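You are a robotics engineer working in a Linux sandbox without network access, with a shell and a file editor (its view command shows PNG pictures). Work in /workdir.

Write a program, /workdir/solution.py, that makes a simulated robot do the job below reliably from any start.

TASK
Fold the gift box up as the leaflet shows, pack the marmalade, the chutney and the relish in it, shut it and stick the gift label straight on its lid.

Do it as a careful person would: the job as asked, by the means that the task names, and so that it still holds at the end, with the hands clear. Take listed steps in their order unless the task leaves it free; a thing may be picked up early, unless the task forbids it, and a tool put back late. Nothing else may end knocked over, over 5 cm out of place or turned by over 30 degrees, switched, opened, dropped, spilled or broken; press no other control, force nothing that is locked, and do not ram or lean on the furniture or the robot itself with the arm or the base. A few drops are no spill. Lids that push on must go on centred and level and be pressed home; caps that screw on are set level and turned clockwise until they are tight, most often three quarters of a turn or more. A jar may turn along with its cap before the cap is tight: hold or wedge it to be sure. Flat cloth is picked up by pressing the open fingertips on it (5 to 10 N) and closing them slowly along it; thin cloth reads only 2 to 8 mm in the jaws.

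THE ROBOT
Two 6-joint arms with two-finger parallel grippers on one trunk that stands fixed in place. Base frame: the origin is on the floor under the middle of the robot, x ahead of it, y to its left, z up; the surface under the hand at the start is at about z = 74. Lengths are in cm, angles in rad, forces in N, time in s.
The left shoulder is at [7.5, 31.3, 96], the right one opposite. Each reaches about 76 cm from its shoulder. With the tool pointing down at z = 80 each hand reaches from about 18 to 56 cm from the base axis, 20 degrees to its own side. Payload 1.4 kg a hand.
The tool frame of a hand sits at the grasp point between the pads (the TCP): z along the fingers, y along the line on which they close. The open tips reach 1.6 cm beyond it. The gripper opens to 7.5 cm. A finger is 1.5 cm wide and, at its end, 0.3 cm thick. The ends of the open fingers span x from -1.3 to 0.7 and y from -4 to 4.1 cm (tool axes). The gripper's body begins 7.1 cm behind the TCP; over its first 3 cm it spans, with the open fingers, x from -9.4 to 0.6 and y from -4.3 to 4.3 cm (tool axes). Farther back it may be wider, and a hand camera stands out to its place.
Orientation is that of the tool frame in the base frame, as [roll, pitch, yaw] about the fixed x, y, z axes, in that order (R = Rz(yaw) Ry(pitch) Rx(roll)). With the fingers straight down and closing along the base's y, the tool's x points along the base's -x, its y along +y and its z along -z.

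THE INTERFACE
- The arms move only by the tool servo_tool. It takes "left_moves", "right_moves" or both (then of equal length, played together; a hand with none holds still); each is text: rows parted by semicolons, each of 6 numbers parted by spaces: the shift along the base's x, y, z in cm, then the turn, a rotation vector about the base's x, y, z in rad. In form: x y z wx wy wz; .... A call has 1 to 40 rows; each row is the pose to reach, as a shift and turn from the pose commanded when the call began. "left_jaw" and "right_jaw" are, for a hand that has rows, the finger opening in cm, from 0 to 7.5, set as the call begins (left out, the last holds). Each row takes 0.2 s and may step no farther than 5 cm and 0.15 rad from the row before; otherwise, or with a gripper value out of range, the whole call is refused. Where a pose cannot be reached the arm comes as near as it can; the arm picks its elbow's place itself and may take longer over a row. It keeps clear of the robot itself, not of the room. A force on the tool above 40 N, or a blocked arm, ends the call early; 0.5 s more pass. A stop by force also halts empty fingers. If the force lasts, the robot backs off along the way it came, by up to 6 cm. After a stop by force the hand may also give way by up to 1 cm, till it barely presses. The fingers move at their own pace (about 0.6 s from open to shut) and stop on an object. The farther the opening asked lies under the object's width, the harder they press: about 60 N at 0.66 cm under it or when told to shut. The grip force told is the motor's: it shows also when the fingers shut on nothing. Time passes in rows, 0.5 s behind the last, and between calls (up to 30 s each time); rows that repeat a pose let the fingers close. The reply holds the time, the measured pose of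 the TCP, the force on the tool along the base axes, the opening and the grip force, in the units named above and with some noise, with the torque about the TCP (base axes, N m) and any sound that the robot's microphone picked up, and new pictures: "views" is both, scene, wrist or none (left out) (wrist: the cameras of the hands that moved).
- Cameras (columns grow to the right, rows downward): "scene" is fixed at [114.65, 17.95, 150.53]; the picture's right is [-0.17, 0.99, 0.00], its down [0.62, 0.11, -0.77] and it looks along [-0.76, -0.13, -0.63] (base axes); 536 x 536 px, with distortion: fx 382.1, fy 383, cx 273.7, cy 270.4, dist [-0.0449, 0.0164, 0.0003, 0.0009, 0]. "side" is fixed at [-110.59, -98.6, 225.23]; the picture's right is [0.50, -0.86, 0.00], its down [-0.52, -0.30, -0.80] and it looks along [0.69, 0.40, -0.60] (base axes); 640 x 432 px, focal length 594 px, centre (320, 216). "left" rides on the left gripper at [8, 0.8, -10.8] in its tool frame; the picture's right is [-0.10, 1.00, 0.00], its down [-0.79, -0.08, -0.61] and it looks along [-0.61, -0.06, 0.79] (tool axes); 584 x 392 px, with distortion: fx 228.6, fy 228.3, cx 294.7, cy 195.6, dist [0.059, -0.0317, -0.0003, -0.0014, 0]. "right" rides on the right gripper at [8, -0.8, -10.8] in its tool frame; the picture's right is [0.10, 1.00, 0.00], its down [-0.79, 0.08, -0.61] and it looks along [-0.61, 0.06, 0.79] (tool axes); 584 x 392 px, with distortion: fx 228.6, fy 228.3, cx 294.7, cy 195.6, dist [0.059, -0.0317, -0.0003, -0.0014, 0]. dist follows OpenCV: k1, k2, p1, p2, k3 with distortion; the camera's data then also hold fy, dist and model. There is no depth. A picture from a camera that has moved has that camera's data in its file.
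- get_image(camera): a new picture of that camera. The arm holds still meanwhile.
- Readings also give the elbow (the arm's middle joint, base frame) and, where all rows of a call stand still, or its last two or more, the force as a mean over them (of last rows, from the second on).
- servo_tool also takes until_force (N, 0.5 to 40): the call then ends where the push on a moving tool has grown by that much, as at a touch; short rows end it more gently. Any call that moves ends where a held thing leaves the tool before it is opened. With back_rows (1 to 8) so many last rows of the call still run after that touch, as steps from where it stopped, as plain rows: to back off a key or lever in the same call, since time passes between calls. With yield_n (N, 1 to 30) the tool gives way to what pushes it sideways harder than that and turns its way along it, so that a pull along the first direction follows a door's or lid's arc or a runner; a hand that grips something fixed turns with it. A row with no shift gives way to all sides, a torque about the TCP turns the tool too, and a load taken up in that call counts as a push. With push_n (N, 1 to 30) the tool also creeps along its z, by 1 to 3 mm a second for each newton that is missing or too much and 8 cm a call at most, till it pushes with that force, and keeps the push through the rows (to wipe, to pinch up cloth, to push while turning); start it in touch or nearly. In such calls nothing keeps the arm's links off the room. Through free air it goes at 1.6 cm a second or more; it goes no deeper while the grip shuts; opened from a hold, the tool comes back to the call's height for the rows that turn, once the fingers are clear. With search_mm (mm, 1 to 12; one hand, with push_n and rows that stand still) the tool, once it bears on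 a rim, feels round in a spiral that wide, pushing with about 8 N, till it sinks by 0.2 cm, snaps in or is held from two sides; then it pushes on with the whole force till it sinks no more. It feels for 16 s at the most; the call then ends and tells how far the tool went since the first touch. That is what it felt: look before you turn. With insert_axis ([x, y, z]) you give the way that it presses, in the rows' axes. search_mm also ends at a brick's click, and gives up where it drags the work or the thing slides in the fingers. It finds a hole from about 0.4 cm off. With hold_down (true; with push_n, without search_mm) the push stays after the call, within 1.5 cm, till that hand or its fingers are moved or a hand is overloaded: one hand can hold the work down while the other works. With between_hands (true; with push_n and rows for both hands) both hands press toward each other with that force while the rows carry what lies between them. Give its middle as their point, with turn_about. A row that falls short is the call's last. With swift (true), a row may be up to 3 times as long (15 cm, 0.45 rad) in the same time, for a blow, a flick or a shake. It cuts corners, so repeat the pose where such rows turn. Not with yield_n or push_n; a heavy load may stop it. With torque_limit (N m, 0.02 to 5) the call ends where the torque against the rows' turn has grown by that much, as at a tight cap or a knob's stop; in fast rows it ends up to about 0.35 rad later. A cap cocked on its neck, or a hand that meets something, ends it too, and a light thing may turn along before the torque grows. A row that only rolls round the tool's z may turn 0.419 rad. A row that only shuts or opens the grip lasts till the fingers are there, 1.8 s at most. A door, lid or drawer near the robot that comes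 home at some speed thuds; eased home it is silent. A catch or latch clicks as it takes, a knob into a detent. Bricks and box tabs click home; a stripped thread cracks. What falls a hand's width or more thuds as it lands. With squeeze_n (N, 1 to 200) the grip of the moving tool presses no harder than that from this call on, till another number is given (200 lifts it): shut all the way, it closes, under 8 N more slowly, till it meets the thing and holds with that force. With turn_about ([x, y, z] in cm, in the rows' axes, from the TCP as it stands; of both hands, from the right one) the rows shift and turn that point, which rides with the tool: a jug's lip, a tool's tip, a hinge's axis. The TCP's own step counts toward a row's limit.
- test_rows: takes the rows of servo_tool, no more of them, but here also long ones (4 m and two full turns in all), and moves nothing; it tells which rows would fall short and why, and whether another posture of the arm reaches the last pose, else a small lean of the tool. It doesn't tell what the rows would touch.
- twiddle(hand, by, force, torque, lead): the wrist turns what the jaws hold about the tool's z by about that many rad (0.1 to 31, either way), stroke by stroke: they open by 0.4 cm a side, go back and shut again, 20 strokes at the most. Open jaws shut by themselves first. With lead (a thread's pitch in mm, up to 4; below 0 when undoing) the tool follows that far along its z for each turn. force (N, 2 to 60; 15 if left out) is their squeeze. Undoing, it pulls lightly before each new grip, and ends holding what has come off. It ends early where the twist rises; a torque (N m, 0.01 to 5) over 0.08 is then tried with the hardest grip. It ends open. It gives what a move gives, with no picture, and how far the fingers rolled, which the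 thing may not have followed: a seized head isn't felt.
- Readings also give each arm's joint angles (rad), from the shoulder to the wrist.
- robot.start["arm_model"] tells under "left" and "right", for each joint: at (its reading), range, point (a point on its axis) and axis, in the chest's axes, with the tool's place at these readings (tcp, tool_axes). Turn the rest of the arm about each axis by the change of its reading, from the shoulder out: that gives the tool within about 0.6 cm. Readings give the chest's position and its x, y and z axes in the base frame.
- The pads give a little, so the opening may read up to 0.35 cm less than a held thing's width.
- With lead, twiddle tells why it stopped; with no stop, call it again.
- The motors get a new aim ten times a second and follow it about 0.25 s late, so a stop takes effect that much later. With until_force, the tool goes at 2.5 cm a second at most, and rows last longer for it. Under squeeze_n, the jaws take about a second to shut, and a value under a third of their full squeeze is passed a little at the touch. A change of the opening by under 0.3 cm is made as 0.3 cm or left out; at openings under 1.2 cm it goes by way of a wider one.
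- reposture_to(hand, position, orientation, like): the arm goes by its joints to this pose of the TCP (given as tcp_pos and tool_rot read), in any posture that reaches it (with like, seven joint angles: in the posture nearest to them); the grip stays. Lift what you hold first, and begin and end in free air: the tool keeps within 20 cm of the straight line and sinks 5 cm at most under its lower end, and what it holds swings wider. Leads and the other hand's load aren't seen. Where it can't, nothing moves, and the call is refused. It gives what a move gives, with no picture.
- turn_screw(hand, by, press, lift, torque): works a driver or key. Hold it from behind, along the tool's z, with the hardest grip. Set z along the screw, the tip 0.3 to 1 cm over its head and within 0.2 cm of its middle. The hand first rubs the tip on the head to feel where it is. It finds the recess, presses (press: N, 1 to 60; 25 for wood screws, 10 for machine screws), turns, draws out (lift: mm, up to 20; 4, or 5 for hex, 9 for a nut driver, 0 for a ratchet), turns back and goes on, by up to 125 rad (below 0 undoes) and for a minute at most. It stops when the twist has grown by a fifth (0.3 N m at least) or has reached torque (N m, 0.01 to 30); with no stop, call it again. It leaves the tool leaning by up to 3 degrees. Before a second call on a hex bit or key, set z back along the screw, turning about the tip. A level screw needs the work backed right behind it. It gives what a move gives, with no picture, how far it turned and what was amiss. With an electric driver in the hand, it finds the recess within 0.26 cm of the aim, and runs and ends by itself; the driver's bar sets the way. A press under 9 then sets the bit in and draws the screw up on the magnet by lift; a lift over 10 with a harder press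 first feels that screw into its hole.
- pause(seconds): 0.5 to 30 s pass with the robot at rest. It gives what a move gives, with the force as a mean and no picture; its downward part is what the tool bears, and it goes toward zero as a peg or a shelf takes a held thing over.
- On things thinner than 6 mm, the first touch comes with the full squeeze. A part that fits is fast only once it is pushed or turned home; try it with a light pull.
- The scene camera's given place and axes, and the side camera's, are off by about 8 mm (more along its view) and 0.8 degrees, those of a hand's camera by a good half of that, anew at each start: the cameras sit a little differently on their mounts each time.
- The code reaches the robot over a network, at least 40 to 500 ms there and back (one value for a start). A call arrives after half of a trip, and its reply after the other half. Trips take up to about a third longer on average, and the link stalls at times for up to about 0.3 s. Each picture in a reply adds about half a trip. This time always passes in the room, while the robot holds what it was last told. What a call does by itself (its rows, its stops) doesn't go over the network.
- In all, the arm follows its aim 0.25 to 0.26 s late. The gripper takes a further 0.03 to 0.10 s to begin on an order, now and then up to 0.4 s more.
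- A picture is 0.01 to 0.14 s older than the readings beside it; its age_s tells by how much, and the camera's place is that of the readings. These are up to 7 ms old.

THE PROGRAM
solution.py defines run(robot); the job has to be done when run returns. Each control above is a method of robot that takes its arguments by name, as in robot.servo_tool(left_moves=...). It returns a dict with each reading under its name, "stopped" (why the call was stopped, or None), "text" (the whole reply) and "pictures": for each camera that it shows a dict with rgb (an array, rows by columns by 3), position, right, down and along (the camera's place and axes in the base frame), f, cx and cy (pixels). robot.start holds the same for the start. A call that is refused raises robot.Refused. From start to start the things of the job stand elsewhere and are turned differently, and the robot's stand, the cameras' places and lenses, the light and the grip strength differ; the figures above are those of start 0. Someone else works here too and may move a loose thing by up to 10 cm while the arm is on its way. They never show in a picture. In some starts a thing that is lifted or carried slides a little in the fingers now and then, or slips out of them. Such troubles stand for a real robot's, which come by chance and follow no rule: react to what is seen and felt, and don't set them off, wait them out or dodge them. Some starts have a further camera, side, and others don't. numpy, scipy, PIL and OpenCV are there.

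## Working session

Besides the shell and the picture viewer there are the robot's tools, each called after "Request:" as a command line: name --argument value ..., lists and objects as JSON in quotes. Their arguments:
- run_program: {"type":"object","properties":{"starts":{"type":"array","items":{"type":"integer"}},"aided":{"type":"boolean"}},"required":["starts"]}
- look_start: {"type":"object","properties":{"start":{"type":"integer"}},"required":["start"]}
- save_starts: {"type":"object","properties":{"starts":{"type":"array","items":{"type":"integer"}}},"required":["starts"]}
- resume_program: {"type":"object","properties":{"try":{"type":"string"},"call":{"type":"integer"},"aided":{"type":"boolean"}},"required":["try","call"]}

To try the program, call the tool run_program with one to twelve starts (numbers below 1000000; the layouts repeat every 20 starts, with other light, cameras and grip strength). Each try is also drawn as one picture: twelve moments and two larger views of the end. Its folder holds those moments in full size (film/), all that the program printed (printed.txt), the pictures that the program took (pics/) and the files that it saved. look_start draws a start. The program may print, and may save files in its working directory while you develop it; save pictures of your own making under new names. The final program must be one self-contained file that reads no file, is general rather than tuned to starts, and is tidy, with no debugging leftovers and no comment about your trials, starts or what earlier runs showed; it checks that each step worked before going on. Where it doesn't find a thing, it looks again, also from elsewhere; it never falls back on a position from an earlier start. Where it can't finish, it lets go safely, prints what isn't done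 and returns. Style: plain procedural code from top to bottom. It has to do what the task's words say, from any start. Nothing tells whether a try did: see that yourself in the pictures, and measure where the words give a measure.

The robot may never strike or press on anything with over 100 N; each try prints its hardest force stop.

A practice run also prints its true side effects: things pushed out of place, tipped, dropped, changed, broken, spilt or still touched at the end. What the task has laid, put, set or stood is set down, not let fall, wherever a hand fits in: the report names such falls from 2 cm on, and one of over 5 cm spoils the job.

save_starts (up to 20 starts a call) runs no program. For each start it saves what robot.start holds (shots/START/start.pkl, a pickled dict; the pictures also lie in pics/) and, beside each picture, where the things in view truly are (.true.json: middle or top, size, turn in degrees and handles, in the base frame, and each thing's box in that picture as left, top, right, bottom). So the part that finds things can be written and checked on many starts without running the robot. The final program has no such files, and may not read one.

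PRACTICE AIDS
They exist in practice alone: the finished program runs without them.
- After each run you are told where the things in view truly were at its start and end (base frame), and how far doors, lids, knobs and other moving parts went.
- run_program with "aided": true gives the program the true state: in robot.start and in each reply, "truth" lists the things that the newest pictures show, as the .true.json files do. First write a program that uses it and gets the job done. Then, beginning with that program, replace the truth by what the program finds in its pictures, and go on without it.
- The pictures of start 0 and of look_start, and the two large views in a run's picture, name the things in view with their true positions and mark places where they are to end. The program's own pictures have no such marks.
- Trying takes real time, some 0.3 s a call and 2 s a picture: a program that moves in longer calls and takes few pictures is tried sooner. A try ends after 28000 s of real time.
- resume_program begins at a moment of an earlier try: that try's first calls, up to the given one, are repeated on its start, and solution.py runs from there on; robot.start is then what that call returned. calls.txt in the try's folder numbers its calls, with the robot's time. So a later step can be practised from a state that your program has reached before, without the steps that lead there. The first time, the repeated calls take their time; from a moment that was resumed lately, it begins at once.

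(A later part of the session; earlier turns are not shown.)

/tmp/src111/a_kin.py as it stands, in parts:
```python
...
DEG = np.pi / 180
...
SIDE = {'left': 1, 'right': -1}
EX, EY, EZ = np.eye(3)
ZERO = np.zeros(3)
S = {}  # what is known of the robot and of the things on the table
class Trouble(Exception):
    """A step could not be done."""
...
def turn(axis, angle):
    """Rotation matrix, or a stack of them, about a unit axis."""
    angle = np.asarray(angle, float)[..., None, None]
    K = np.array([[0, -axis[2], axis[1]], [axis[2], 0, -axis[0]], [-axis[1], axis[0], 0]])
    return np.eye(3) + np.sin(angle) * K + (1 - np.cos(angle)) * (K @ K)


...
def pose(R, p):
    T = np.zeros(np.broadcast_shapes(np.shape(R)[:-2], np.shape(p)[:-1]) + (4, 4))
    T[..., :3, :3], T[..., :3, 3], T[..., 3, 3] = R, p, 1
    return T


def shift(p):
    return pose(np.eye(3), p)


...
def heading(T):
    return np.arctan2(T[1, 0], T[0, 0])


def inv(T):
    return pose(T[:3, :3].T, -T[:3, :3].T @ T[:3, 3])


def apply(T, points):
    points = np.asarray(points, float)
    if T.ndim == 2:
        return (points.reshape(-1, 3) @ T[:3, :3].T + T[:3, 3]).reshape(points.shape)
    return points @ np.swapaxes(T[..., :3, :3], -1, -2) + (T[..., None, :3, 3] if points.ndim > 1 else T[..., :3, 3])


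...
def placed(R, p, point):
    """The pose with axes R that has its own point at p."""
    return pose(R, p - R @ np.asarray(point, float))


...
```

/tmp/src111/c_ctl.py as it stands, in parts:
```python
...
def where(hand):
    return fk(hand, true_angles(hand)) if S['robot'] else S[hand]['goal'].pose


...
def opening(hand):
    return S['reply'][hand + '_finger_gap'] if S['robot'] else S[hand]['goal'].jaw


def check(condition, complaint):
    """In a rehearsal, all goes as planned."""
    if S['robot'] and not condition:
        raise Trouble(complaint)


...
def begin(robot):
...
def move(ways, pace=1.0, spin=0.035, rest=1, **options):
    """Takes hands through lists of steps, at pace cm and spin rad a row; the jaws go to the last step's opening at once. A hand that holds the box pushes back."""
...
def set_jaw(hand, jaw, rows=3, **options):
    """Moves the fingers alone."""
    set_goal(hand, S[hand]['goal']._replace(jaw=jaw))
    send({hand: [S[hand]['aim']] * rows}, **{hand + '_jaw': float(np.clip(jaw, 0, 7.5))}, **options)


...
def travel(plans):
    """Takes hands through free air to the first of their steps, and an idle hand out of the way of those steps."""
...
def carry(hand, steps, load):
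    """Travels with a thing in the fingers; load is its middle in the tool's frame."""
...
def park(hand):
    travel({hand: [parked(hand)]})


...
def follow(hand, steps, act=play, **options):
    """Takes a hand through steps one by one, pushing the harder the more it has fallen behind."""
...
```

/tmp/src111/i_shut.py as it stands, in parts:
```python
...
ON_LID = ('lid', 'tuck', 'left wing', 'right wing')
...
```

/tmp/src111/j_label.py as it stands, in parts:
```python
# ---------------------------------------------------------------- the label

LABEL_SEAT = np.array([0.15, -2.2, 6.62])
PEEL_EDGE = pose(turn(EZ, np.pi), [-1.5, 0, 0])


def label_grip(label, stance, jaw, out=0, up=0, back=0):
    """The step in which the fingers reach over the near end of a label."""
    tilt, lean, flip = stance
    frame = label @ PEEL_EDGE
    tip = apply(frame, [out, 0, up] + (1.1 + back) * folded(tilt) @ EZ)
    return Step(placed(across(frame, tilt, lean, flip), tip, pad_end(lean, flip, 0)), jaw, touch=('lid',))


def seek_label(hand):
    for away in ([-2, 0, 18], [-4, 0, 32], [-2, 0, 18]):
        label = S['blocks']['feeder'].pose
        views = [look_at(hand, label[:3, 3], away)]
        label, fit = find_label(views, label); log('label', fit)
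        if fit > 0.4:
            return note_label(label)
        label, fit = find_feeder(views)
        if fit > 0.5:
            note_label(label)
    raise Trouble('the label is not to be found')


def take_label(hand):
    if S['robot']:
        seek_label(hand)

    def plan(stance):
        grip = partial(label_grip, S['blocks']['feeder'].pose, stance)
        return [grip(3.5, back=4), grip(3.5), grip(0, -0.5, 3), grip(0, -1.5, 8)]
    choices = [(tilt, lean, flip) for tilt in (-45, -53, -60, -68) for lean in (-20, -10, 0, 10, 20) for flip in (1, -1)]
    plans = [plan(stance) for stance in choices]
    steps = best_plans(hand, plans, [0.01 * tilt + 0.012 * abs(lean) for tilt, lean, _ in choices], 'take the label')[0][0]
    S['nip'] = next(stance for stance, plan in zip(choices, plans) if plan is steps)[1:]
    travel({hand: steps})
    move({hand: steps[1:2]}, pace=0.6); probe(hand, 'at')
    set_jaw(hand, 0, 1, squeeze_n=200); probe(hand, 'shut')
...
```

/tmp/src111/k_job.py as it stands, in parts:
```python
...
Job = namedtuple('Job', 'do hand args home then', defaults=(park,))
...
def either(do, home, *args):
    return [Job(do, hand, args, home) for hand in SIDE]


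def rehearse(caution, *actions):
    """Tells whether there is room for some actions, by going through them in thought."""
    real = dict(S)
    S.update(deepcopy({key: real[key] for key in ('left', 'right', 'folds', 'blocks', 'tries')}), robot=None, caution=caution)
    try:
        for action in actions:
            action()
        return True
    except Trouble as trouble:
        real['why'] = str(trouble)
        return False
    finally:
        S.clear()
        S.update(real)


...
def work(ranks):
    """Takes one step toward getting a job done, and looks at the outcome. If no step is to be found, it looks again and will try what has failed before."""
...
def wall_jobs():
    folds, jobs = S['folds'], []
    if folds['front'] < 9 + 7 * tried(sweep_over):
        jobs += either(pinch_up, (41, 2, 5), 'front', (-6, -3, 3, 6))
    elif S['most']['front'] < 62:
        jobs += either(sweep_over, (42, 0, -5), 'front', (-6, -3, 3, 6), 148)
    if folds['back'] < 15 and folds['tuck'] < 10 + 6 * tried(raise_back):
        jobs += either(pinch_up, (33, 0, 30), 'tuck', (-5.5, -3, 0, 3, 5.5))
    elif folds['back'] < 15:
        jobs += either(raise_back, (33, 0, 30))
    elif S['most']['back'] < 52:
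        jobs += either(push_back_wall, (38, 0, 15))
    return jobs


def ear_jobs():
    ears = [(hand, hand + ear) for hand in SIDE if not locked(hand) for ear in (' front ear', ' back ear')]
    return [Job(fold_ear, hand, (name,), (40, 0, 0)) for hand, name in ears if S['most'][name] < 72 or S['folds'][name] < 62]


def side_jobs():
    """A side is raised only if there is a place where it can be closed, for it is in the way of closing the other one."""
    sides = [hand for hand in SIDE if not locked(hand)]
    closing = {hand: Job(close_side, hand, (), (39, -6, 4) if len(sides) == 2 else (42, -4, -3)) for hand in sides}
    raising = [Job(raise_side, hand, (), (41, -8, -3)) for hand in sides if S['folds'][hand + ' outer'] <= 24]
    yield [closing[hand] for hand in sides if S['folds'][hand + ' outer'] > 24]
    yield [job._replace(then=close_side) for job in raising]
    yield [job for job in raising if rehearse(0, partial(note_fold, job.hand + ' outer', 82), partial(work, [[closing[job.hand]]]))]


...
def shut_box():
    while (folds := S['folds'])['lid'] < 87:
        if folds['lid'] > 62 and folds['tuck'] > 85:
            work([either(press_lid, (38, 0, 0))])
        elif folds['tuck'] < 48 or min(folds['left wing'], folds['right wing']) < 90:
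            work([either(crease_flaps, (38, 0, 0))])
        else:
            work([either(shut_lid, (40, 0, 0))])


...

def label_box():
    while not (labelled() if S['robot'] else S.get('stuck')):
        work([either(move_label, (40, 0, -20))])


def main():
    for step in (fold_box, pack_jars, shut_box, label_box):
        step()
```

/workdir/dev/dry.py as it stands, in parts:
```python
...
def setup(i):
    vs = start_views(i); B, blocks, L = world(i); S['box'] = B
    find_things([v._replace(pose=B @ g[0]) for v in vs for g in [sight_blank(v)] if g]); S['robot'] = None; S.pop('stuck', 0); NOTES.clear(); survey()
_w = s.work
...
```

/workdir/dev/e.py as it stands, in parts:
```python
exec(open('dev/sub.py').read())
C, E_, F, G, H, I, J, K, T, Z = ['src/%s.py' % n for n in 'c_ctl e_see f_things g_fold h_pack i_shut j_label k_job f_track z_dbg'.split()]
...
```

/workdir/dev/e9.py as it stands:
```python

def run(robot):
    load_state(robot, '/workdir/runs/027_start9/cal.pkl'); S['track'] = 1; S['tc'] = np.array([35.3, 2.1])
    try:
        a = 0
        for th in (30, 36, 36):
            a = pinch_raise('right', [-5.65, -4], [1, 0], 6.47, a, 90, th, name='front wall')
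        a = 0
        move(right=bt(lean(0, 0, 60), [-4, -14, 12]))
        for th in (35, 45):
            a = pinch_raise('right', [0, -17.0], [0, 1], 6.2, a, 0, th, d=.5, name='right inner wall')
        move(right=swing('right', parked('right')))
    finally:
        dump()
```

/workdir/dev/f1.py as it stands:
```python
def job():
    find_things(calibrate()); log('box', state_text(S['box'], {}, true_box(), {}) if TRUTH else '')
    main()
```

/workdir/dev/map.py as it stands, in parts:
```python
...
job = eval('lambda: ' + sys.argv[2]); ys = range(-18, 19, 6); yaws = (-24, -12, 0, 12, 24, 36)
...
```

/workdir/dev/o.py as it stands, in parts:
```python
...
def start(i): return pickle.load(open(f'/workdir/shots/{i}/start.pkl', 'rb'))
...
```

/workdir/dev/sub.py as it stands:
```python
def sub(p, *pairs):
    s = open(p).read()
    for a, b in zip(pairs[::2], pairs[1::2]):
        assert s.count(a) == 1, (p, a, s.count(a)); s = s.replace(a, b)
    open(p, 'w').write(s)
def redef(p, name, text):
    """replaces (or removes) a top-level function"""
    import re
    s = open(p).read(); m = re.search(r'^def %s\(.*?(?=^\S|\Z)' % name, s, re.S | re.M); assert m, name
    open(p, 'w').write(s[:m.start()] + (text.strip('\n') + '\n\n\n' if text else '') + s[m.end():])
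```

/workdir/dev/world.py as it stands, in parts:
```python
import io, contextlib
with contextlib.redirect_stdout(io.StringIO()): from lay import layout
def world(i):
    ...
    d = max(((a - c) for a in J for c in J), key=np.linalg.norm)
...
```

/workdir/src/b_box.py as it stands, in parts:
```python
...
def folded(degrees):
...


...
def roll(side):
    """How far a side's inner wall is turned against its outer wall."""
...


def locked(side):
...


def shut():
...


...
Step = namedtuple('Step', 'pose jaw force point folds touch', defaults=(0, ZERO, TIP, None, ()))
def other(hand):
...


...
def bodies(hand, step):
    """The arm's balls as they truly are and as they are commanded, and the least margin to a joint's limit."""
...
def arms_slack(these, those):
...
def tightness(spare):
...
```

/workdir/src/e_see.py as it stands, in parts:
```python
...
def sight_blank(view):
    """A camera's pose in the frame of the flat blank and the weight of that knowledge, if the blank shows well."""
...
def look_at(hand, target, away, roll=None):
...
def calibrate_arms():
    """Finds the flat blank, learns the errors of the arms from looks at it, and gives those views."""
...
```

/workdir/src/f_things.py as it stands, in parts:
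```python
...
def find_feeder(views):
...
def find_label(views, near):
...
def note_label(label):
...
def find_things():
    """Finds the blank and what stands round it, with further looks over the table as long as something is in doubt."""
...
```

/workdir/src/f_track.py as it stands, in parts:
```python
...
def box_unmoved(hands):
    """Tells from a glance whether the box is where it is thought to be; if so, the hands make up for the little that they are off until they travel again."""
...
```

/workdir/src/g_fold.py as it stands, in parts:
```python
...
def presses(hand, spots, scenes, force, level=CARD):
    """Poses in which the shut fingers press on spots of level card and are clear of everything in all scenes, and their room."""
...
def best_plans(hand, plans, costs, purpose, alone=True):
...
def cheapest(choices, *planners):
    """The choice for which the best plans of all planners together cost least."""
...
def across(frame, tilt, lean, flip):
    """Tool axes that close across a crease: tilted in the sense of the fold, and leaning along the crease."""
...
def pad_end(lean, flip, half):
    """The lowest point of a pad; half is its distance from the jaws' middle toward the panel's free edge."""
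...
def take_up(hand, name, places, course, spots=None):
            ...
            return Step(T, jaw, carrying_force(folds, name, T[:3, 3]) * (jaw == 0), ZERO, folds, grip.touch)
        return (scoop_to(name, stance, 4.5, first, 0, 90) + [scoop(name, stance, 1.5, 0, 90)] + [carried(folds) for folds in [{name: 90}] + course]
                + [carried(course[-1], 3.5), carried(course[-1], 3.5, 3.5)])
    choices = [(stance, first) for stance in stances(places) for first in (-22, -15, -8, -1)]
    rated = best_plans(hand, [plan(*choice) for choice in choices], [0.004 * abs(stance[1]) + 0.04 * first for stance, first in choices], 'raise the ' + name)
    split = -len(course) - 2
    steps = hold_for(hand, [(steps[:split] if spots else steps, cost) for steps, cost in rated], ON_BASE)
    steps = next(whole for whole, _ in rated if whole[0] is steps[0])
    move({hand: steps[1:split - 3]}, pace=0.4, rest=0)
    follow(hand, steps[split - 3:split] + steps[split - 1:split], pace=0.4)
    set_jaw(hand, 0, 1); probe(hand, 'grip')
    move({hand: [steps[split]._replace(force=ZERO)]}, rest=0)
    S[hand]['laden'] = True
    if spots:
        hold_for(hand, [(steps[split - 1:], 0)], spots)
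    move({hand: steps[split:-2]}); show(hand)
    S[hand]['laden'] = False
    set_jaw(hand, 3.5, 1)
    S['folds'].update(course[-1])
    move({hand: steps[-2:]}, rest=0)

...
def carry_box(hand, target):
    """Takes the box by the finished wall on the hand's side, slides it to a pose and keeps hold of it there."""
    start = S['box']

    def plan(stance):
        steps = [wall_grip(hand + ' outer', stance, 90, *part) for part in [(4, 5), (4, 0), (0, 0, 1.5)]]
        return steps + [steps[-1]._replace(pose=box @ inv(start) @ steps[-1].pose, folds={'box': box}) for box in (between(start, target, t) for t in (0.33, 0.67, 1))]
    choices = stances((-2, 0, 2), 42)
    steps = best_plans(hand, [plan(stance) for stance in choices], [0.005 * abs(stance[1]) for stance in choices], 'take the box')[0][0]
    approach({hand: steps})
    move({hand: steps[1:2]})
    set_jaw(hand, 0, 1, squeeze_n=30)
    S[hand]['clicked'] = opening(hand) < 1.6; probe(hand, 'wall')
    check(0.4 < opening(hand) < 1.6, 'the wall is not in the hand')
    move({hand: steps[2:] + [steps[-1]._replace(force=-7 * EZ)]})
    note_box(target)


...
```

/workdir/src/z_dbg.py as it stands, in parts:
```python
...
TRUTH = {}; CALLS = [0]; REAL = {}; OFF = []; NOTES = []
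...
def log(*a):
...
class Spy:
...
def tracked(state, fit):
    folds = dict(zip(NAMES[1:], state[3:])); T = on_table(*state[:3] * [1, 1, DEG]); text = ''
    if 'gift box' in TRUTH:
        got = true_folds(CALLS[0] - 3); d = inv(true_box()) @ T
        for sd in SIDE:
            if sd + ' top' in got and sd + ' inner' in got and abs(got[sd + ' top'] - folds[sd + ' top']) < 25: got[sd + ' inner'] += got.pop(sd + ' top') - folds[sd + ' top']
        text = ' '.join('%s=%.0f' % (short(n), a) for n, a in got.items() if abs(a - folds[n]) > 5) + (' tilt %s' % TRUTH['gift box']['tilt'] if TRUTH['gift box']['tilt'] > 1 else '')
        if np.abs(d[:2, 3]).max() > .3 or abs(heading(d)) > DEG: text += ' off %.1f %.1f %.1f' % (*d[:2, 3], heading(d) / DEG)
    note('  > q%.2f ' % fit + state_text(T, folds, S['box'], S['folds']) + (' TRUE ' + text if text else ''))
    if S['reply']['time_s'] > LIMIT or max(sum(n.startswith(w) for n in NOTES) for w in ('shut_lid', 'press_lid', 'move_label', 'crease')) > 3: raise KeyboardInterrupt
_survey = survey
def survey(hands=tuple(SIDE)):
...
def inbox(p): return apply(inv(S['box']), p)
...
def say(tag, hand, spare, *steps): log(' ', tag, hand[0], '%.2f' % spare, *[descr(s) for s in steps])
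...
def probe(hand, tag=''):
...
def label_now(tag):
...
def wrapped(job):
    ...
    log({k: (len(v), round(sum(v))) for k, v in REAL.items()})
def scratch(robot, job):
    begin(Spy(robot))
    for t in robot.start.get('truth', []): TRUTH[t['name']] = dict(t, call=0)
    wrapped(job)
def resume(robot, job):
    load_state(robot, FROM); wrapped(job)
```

```bash
cd /workdir && cat > /tmp/e4.py <<'E'
exec(open('dev/sub.py').read())
p='src/g_fold.py'
sub(p,"""    move({hand: steps[1:split - 3]}, pace=0.4, rest=0)
    follow(hand, steps[split - 3:split] + steps[split - 1:split], pace=0.4)
    set_jaw(hand, 0, 1); probe(hand, 'grip')
    move({hand: [steps[split]._replace(force=ZERO)]}, rest=0)
""","""    move({hand: steps[1:split - 4]}, pace=0.4, rest=0)
    follow(hand, steps[split - 4:split - 1] + steps[split - 2:split - 1], pace=0.4)
    move({hand: [steps[split - 1]]}, pace=0.4, rest=0)
    set_jaw(hand, 0, 1); probe(hand, 'grip')
""",
"""    S[hand]['clicked'] = opening(hand) < 1.6; probe(hand, 'wall')
    check(0.4 < opening(hand) < 1.6, 'the wall is not in the hand')
""","""    S[hand]['clicked'] = not S['robot'] or 0.4 < opening(hand) < 1.6; probe(hand, 'wall')
    check(S[hand]['clicked'], 'no finished wall is in the hand')
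""")
open('src/j_label.py','w').write('''# ---------------------------------------------------------------- the label

LABEL_SEAT = np.array([0.15, -2.2, 6.62])
PEEL_EDGE = pose(turn(EZ, np.pi), [-1.5, 0, 0])
NIPS = [(lean, flip) for lean in range(-40, 41, 10) for flip in (1, -1)]  # how the fingers may lie on the label


def label_grip(label, stance, jaw, out=0, up=0, back=0):
    """The step in which the fingers reach over the near end of a label."""
    tilt, lean, flip = stance
    frame = label @ PEEL_EDGE
    tip = apply(frame, [out, 0, up] + (1.1 + back) * folded(tilt) @ EZ)
    return Step(placed(across(frame, tilt, lean, flip), tip, pad_end(lean, flip, 0)), jaw, touch=ON_LID)


def seek_label(hand):
    for away in ([-2, 0, 18], [-4, 0, 32], [-2, 0, 18], [2, 0, 20]):
        label = S['blocks']['feeder'].pose
        views = [look_at(hand, label[:3, 3], away)]
        label, fit = find_label(views, label); log('label', fit, label[:3, 3] - TRUTH['gift label']['centre'] if TRUTH else '', (heading(label) / DEG - TRUTH['gift label']['yaw'] + 90) % 360 - 180 if TRUTH else '')
        if fit > 0.5:
            return note_label(label)
        label, fit = find_feeder(views)
        if fit > 0.5:
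            note_label(label)
    raise Trouble('the label is not to be found')


def taking_plan(hand, nip):
    """Steps that grip the label's free end and peel it off the feeder, and their cost."""
    def plan(tilt):
        grip = partial(label_grip, S['blocks']['feeder'].pose, (tilt, *nip))
        return [grip(3.5, back=4), grip(3.5), grip(0, -0.5, 3), grip(0, -1.5, 8)]
    tilts = (-38, -45, -53, -60, -68)
    return best_plans(hand, [plan(tilt) for tilt in tilts], [0.01 * tilt + 0.012 * abs(nip[0]) for tilt in tilts], 'take the label')[0]


def laying_plan(hand, nip, off=np.eye(4)):
    """Steps that set the label's far end on the lid, lay it down and let go of it, and their cost."""
    def plan(tilt):
        grip, slopes = partial(label_grip, S['box'] @ shift(LABEL_SEAT) @ inv(off), (tilt, *nip)), np.array([1, 1, 0.5, 0]) * (90 + tilt) * DEG
        return [grip(0, 5.75 * (np.cos(a) - 1), 5.75 * np.sin(a) + up) for a, up in zip(slopes, (3.5, 0, 0, 0))] + [grip(1, up=0.3), grip(1, up=0.3, out=4)]
    tilts = range(-73, -37, 7)
    return best_plans(hand, [plan(tilt) for tilt in tilts], [0.01 * tilt for tilt in tilts], 'lay the label')[0]


def label_in_hand(hand, nip):
    """How the label lies against where it is meant to in the fingers, as the other hand's camera sees it; None if the box has been moved."""
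    meant, helper = where(hand) @ inv(label_grip(np.eye(4), (-90, *nip), 0).pose), other(hand)
    for ahead, aside in [(3, 8), (6, 14), (0, 4)]:
        view = look_at(helper, meant[:3, 3], [ahead, aside * SIDE[helper], 20])
        if not box_unmoved([helper]):
            return survey([helper])
        off, fit = find_label([view._replace(pose=inv(meant) @ where(helper) @ S[helper]['mount'])], np.eye(4)); log('hover', off[:2, 3], heading(off) / DEG, fit, apply(inv(meant), TRUTH['gift label']['centre']) if TRUTH else '')
        if fit > 0.3:
            return off
    raise Trouble('the label is not in the hand')


def press_label(hand, steps):
    """The other hand presses the label on while this one lets go of it, and then all over."""
    helper = other(hand)
    holds, spare = presses(helper, [LABEL_SEAT[:2] + [0.8, 0]], [], 8, LABEL_SEAT[2])
    room = np.min([arms_slack(bodies(helper, holds), bodies(hand, step)) for step in steps], 0)
    best = np.argmin(tightness(spare) + 3 * tightness(room / 3) + 0.7 * holds.pose[:, 2, 2])
    T = holds.pose[best]; say('press', helper, min(spare[best], room[best]), Step(T))
    if room[best] < -0.5:
        raise Trouble('the hands have no room side by side')
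    travel({helper: [Step(shift(2 * EZ) @ T)]})
    move({helper: [Step(T), Step(T, force=holds.force)]}, pace=0.5); probe(helper, 'press')
    S[hand]['laden'] = False
    move({hand: steps}, pace=0.4); label_now('free')
    park(hand)
    dabs = [Step(T), Step(shift(1.8 * EZ) @ T)]
    for x, y in [(2.8, -1.7), (2.8, 1.7), (0, 1.7), (0, -1.7), (-2.8, -1.7), (-2.8, 1.7)]:
        at = shift(S['box'][:3, :3] @ [x - 0.8, y, 0]) @ T
        dabs += [Step(shift(1.8 * EZ) @ at), Step(at)] + [Step(at, force=holds.force)] * 2 + [Step(at), Step(shift(1.8 * EZ) @ at)]
    move({helper: dabs}); label_now('done')


def move_label(hand):
    if S['robot']:
        seek_label(hand)
    OFF.append(1)  # dbg
    nip = cheapest(NIPS, partial(taking_plan, hand), partial(laying_plan, hand))
    OFF.pop(); log('nip', nip)  # dbg
    steps = taking_plan(hand, nip)[0]
    travel({hand: steps})
    move({hand: steps[1:2]}, pace=0.6); probe(hand, 'at')
    set_jaw(hand, 0, 1, squeeze_n=200); probe(hand, 'shut')
    S[hand]['laden'] = True
    move({hand: steps[2:]}, pace=0.5)
    for _ in range(3):
        carry(hand, laying_plan(hand, nip)[0][:1], 6 * EZ); label_now('above')
        if (off := label_in_hand(hand, nip) if S['robot'] else np.eye(4)) is not None:
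            break
    steps = laying_plan(hand, nip, np.eye(4) if off is None else off)[0]
    move({hand: steps[:4]}, pace=0.4); probe(hand, 'laid'); label_now('laid')
    press_label(hand, steps[4:])


def label_on_lid():
    """The label's pose against its place on the lid, if the last survey shows it there."""
    seat = S['box'] @ shift(LABEL_SEAT)
    label, fit = find_label([view for view in S['views'] if view.name in SIDE], seat); log('labelled', fit, inbox(label[:3, 3]), heading(inv(S['box']) @ label) / DEG)
    return inv(seat) @ label if fit > 0.3 else None


''')
p='src/k_job.py'
sub(p,"        real['why'] = str(trouble)\n","        real['why'] = str(trouble)  # dbg\n",
"""        jobs += either(push_back_wall, (38, 0, 15))
""","""        jobs += either(push_back_wall, (38, 0, 15)) + either(raise_back, (33, 0, 30))
""")
redef(p,'ear_jobs','''
def ear_jobs():
    """On walls that are held upright, an ear that stands out would keep its side from being raised."""
    ears = [(hand, hand + ear) for hand in SIDE if not locked(hand) and S['folds'][hand + ' outer'] <= 24 for ear in (' front ear', ' back ear')]
    return [Job(fold_ear, hand, (name,), (40, 0, 0)) for hand, name in ears if S['most'][name] < 72 or S['folds'][name] < 62 + 14 * locked(other(hand))]
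''')
sub(p,"raising = [Job(raise_side, hand, (), (41, -8, -3)) for hand in sides if S['folds'][hand + ' outer'] <= 24]","raising = [Job(raise_side if roll(hand) < 42 else pull_side_up, hand, (), (41, -8, -3)) for hand in sides if S['folds'][hand + ' outer'] <= 24]",
"""    while (folds := S['folds'])['lid'] < 87:
        if folds['lid'] > 62""","""    while not shut():
        folds = S['folds']
        if folds['lid'] > 62""")
redef(p,'move_label','')
redef(p,'label_box','''
def label_box():
    while (label := label_on_lid()) is None:
        work([either(move_label, (42, 0, -10))])
    shut_box()
    check(abs(heading(label)) < 8 * DEG, 'the label lies askew')
''')
redef(p,'main','''
def run(robot):
    stages = [(find_things, 'finding the things'), (fold_box, 'folding the box'), (pack_jars, 'packing the jars'), (shut_box, 'shutting the box'), (label_box, 'sticking the label on straight')]
    begin(robot)
    try:
        while stages:
            stages[0][0]()
            del stages[0]
    except (Trouble, robot.Refused) as trouble:
        print('Not done: %s (%s).' % (', '.join(name for _, name in stages), trouble))
    for hand in SIDE:
        with suppress(Trouble, robot.Refused):
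            park(hand)
''')
sub('src/z_dbg.py',"""def scratch(robot, job):
    begin(Spy(robot))
    for t in robot.start.get('truth', []): TRUTH[t['name']] = dict(t, call=0)
    wrapped(job)
""","""whole_run = run
def main():
    for step in (fold_box, pack_jars, shut_box, label_box): step()
def scratch(robot, job):
    for t in robot.start.get('truth', []): TRUTH[t['name']] = dict(t, call=0)
    wrapped(lambda: job(Spy(robot)))
""")
open('dev/f1.py','w').write("def job(robot): whole_run(robot)\n")
sub('dev/dry.py',"""    find_things([v._replace(pose=B @ g[0]) for v in vs for g in [sight_blank(v)] if g]); S['robot'] = None; S.pop('stuck', 0); NOTES.clear(); survey()""",
"""    s.calibrate_arms = lambda: [v._replace(pose=B @ g[0]) for v in vs for g in [sight_blank(v)] if g]; s.calibrate_cameras = list; s.seek_jar = lambda *a: 0; s.look_at = lambda *a: s.calibrate_arms()[0]
    S['robot'] = None; find_things(); NOTES.clear(); survey()
s.label_on_lid = lambda: np.eye(4) if NOTES[-1].startswith('move_label') else None""")
E
python3 /tmp/e4.py; ./mk dev/f1.py; ls runs/111_start24/c7* runs/111_start23/c[78]* runs/111_start20/c[12]*; export OMP_NUM_THREADS=1; XS="34,38,42,46" timeout 550 python3 dev/map.py 111_start24/c762 "move_label('right')" > /tmp/a 2>&1 &  XS="34,38,42,46" timeout 550 python3 dev/map.py 111_start21/c667 "move_label('right')"; wait; cat /tmp/a
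```

```text
runs/111_start20/c118.pkl
runs/111_start20/c144.pkl
runs/111_start20/c162.pkl
runs/111_start20/c190.pkl
runs/111_start20/c197.pkl
runs/111_start20/c204.pkl
runs/111_start20/c211.pkl
runs/111_start23/c725.pkl
runs/111_start23/c776.pkl
runs/111_start23/c793.pkl
runs/111_start23/c816.pkl
runs/111_start23/c83.pkl
runs/111_start23/c839.pkl
runs/111_start23/c862.pkl
runs/111_start23/c885.pkl
runs/111_start24/c735.pkl
runs/111_start24/c762.pkl
runs/111_start24/c776.pkl
runs/111_start24/c79.pkl
runs/111_start24/c790.pkl
   yaw-24  yaw-12  yaw0    yaw12   yaw24   yaw36    y -18 -12 -6 0 6 12 18
34 aaaa### aaaa### a...### ....### ....### ....### 
38 aaaa### a...### a...### ....### ....### ....### 
42 aaaaa## aaaa.## aa..### a...### a....## a....## 
46 aaaaa## aaaaa## aaa..## aa...## aa...## a....## 
a=hands have no room side by side;
   yaw-24  yaw-12  yaw0    yaw12   yaw24   yaw36    y -18 -12 -6 0 6 12 18
34 aaaa### aaaa### aaaa### ....### ....### ....### 
38 aaaa### aaaa### ...a### ....### ....### ....### 
42 aaaa### bbaa### b..a### ....### ....### ....### 
46 aaaaa## bbaaa## b...### b...### b...### ....### 
a=right lay the label; b=hands have no room side by side;
```

```bash
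cd /workdir && wc -l src/*.py && cat mk go dr && cat dev/f1.py dev/dry.py
```

```text
   150 src/a_kin.py
   258 src/b_box.py
   264 src/c_ctl.py
    59 src/d_cam.py
   202 src/e_see.py
   100 src/f_things.py
   251 src/f_track.py
   468 src/g_fold.py
    61 src/h_pack.py
   124 src/i_shut.py
   108 src/j_label.py
   197 src/k_job.py
   113 src/z_dbg.py
  2355 total
#!/bin/bash
# ./mk dev/fX.py : from-scratch build
cd /workdir; (cat src/[a-y]_*.py src/z_dbg.py dev/h.py $1; echo "def run(robot): scratch(robot, job)") > solution.py; python3 -c "import solution"
#!/bin/bash
# ./go dev/fX.py 040_start9/c68 [off]
cd /workdir; (cat src/[a-y]_*.py src/z_dbg.py dev/h.py $1; echo "FROM = '$2'"; echo "def run(robot): resume(robot, job)") > solution.py; python3 -c "import solution"
if [ -n "$3" ]; then python3 -c "
import solution as s
s.offline('$2'); s.save_state=lambda n:0
try: s.job()
except s.Trouble as e: print('TROUBLE',e)"; fi
#!/bin/bash
cd /workdir; export OMP_NUM_THREADS=1; timeout 570 python3 dev/dry.py $1 > /tmp/a 2>&1 & timeout 570 python3 dev/dry.py $2 > /tmp/b 2>&1; wait; cat /tmp/a /tmp/b | sed -E 's/ \[[-0-9 ]+\] /m/g; s/[pj]\.[lr];//g; s/_[a-z]*\././g; s/there is no room on the table to go on//; s/e\.([lr]);/\1;/g' | cut -c1-300
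def job(robot): whole_run(robot)
# kinematic dry run of the whole job on layouts
import sys; sys.path.insert(0, '/workdir')
exec(open('dev/o.py').read()); exec(open('dev/world.py').read())
import time
def setup(i):
    vs = start_views(i); B, blocks, L = world(i); S['box'] = B
    s.calibrate_arms = lambda: [v._replace(pose=B @ g[0]) for v in vs for g in [sight_blank(v)] if g]; s.calibrate_cameras = list; s.seek_jar = lambda *a: 0; s.look_at = lambda *a: s.calibrate_arms()[0]
    S['robot'] = None; find_things(); NOTES.clear(); survey()
s.label_on_lid = lambda: np.eye(4) if NOTES[-1].startswith('move_label') else None
_w = s.work
def w(jobs):
    _w(jobs)
    for n in NAMES[1:]: S['folds'][n] = np.float64(S['folds'][n])
    for n in PANELS: S['most'][n] = max(S['most'][n], S['folds'][n])
    if not any(map(locked, SIDE)):
        for n, a in (('front', 63), ('back', 52)):
            if S['folds'][n] > a: S['folds'][n] = (S['folds'][n] + a) / 2
    if len(NOTES) > 45: raise Trouble('loop')
s.work = w
if __name__ == '__main__':
  for i in map(int, sys.argv[1:]):
    setup(i); t = time.time(); e = 'OK'
    try: main()
    except Trouble as x: e = 'FAIL %s / %s' % (x, S['why']); save_state('runs/dry%d' % i)
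    print(i, e, '%.0fs' % (time.time() - t), ';'.join(' '.join(n.split())[4:].replace('c0.8 ', '') if n[:4] == 'move' else n if n[0] == 'T' else n.split()[0][:7].replace('pinch_u', 'p').replace('fold_ea', 'e').replace('pack_ja', 'j') + '.' + n.split()[1] for n in NOTES), flush=True)
```

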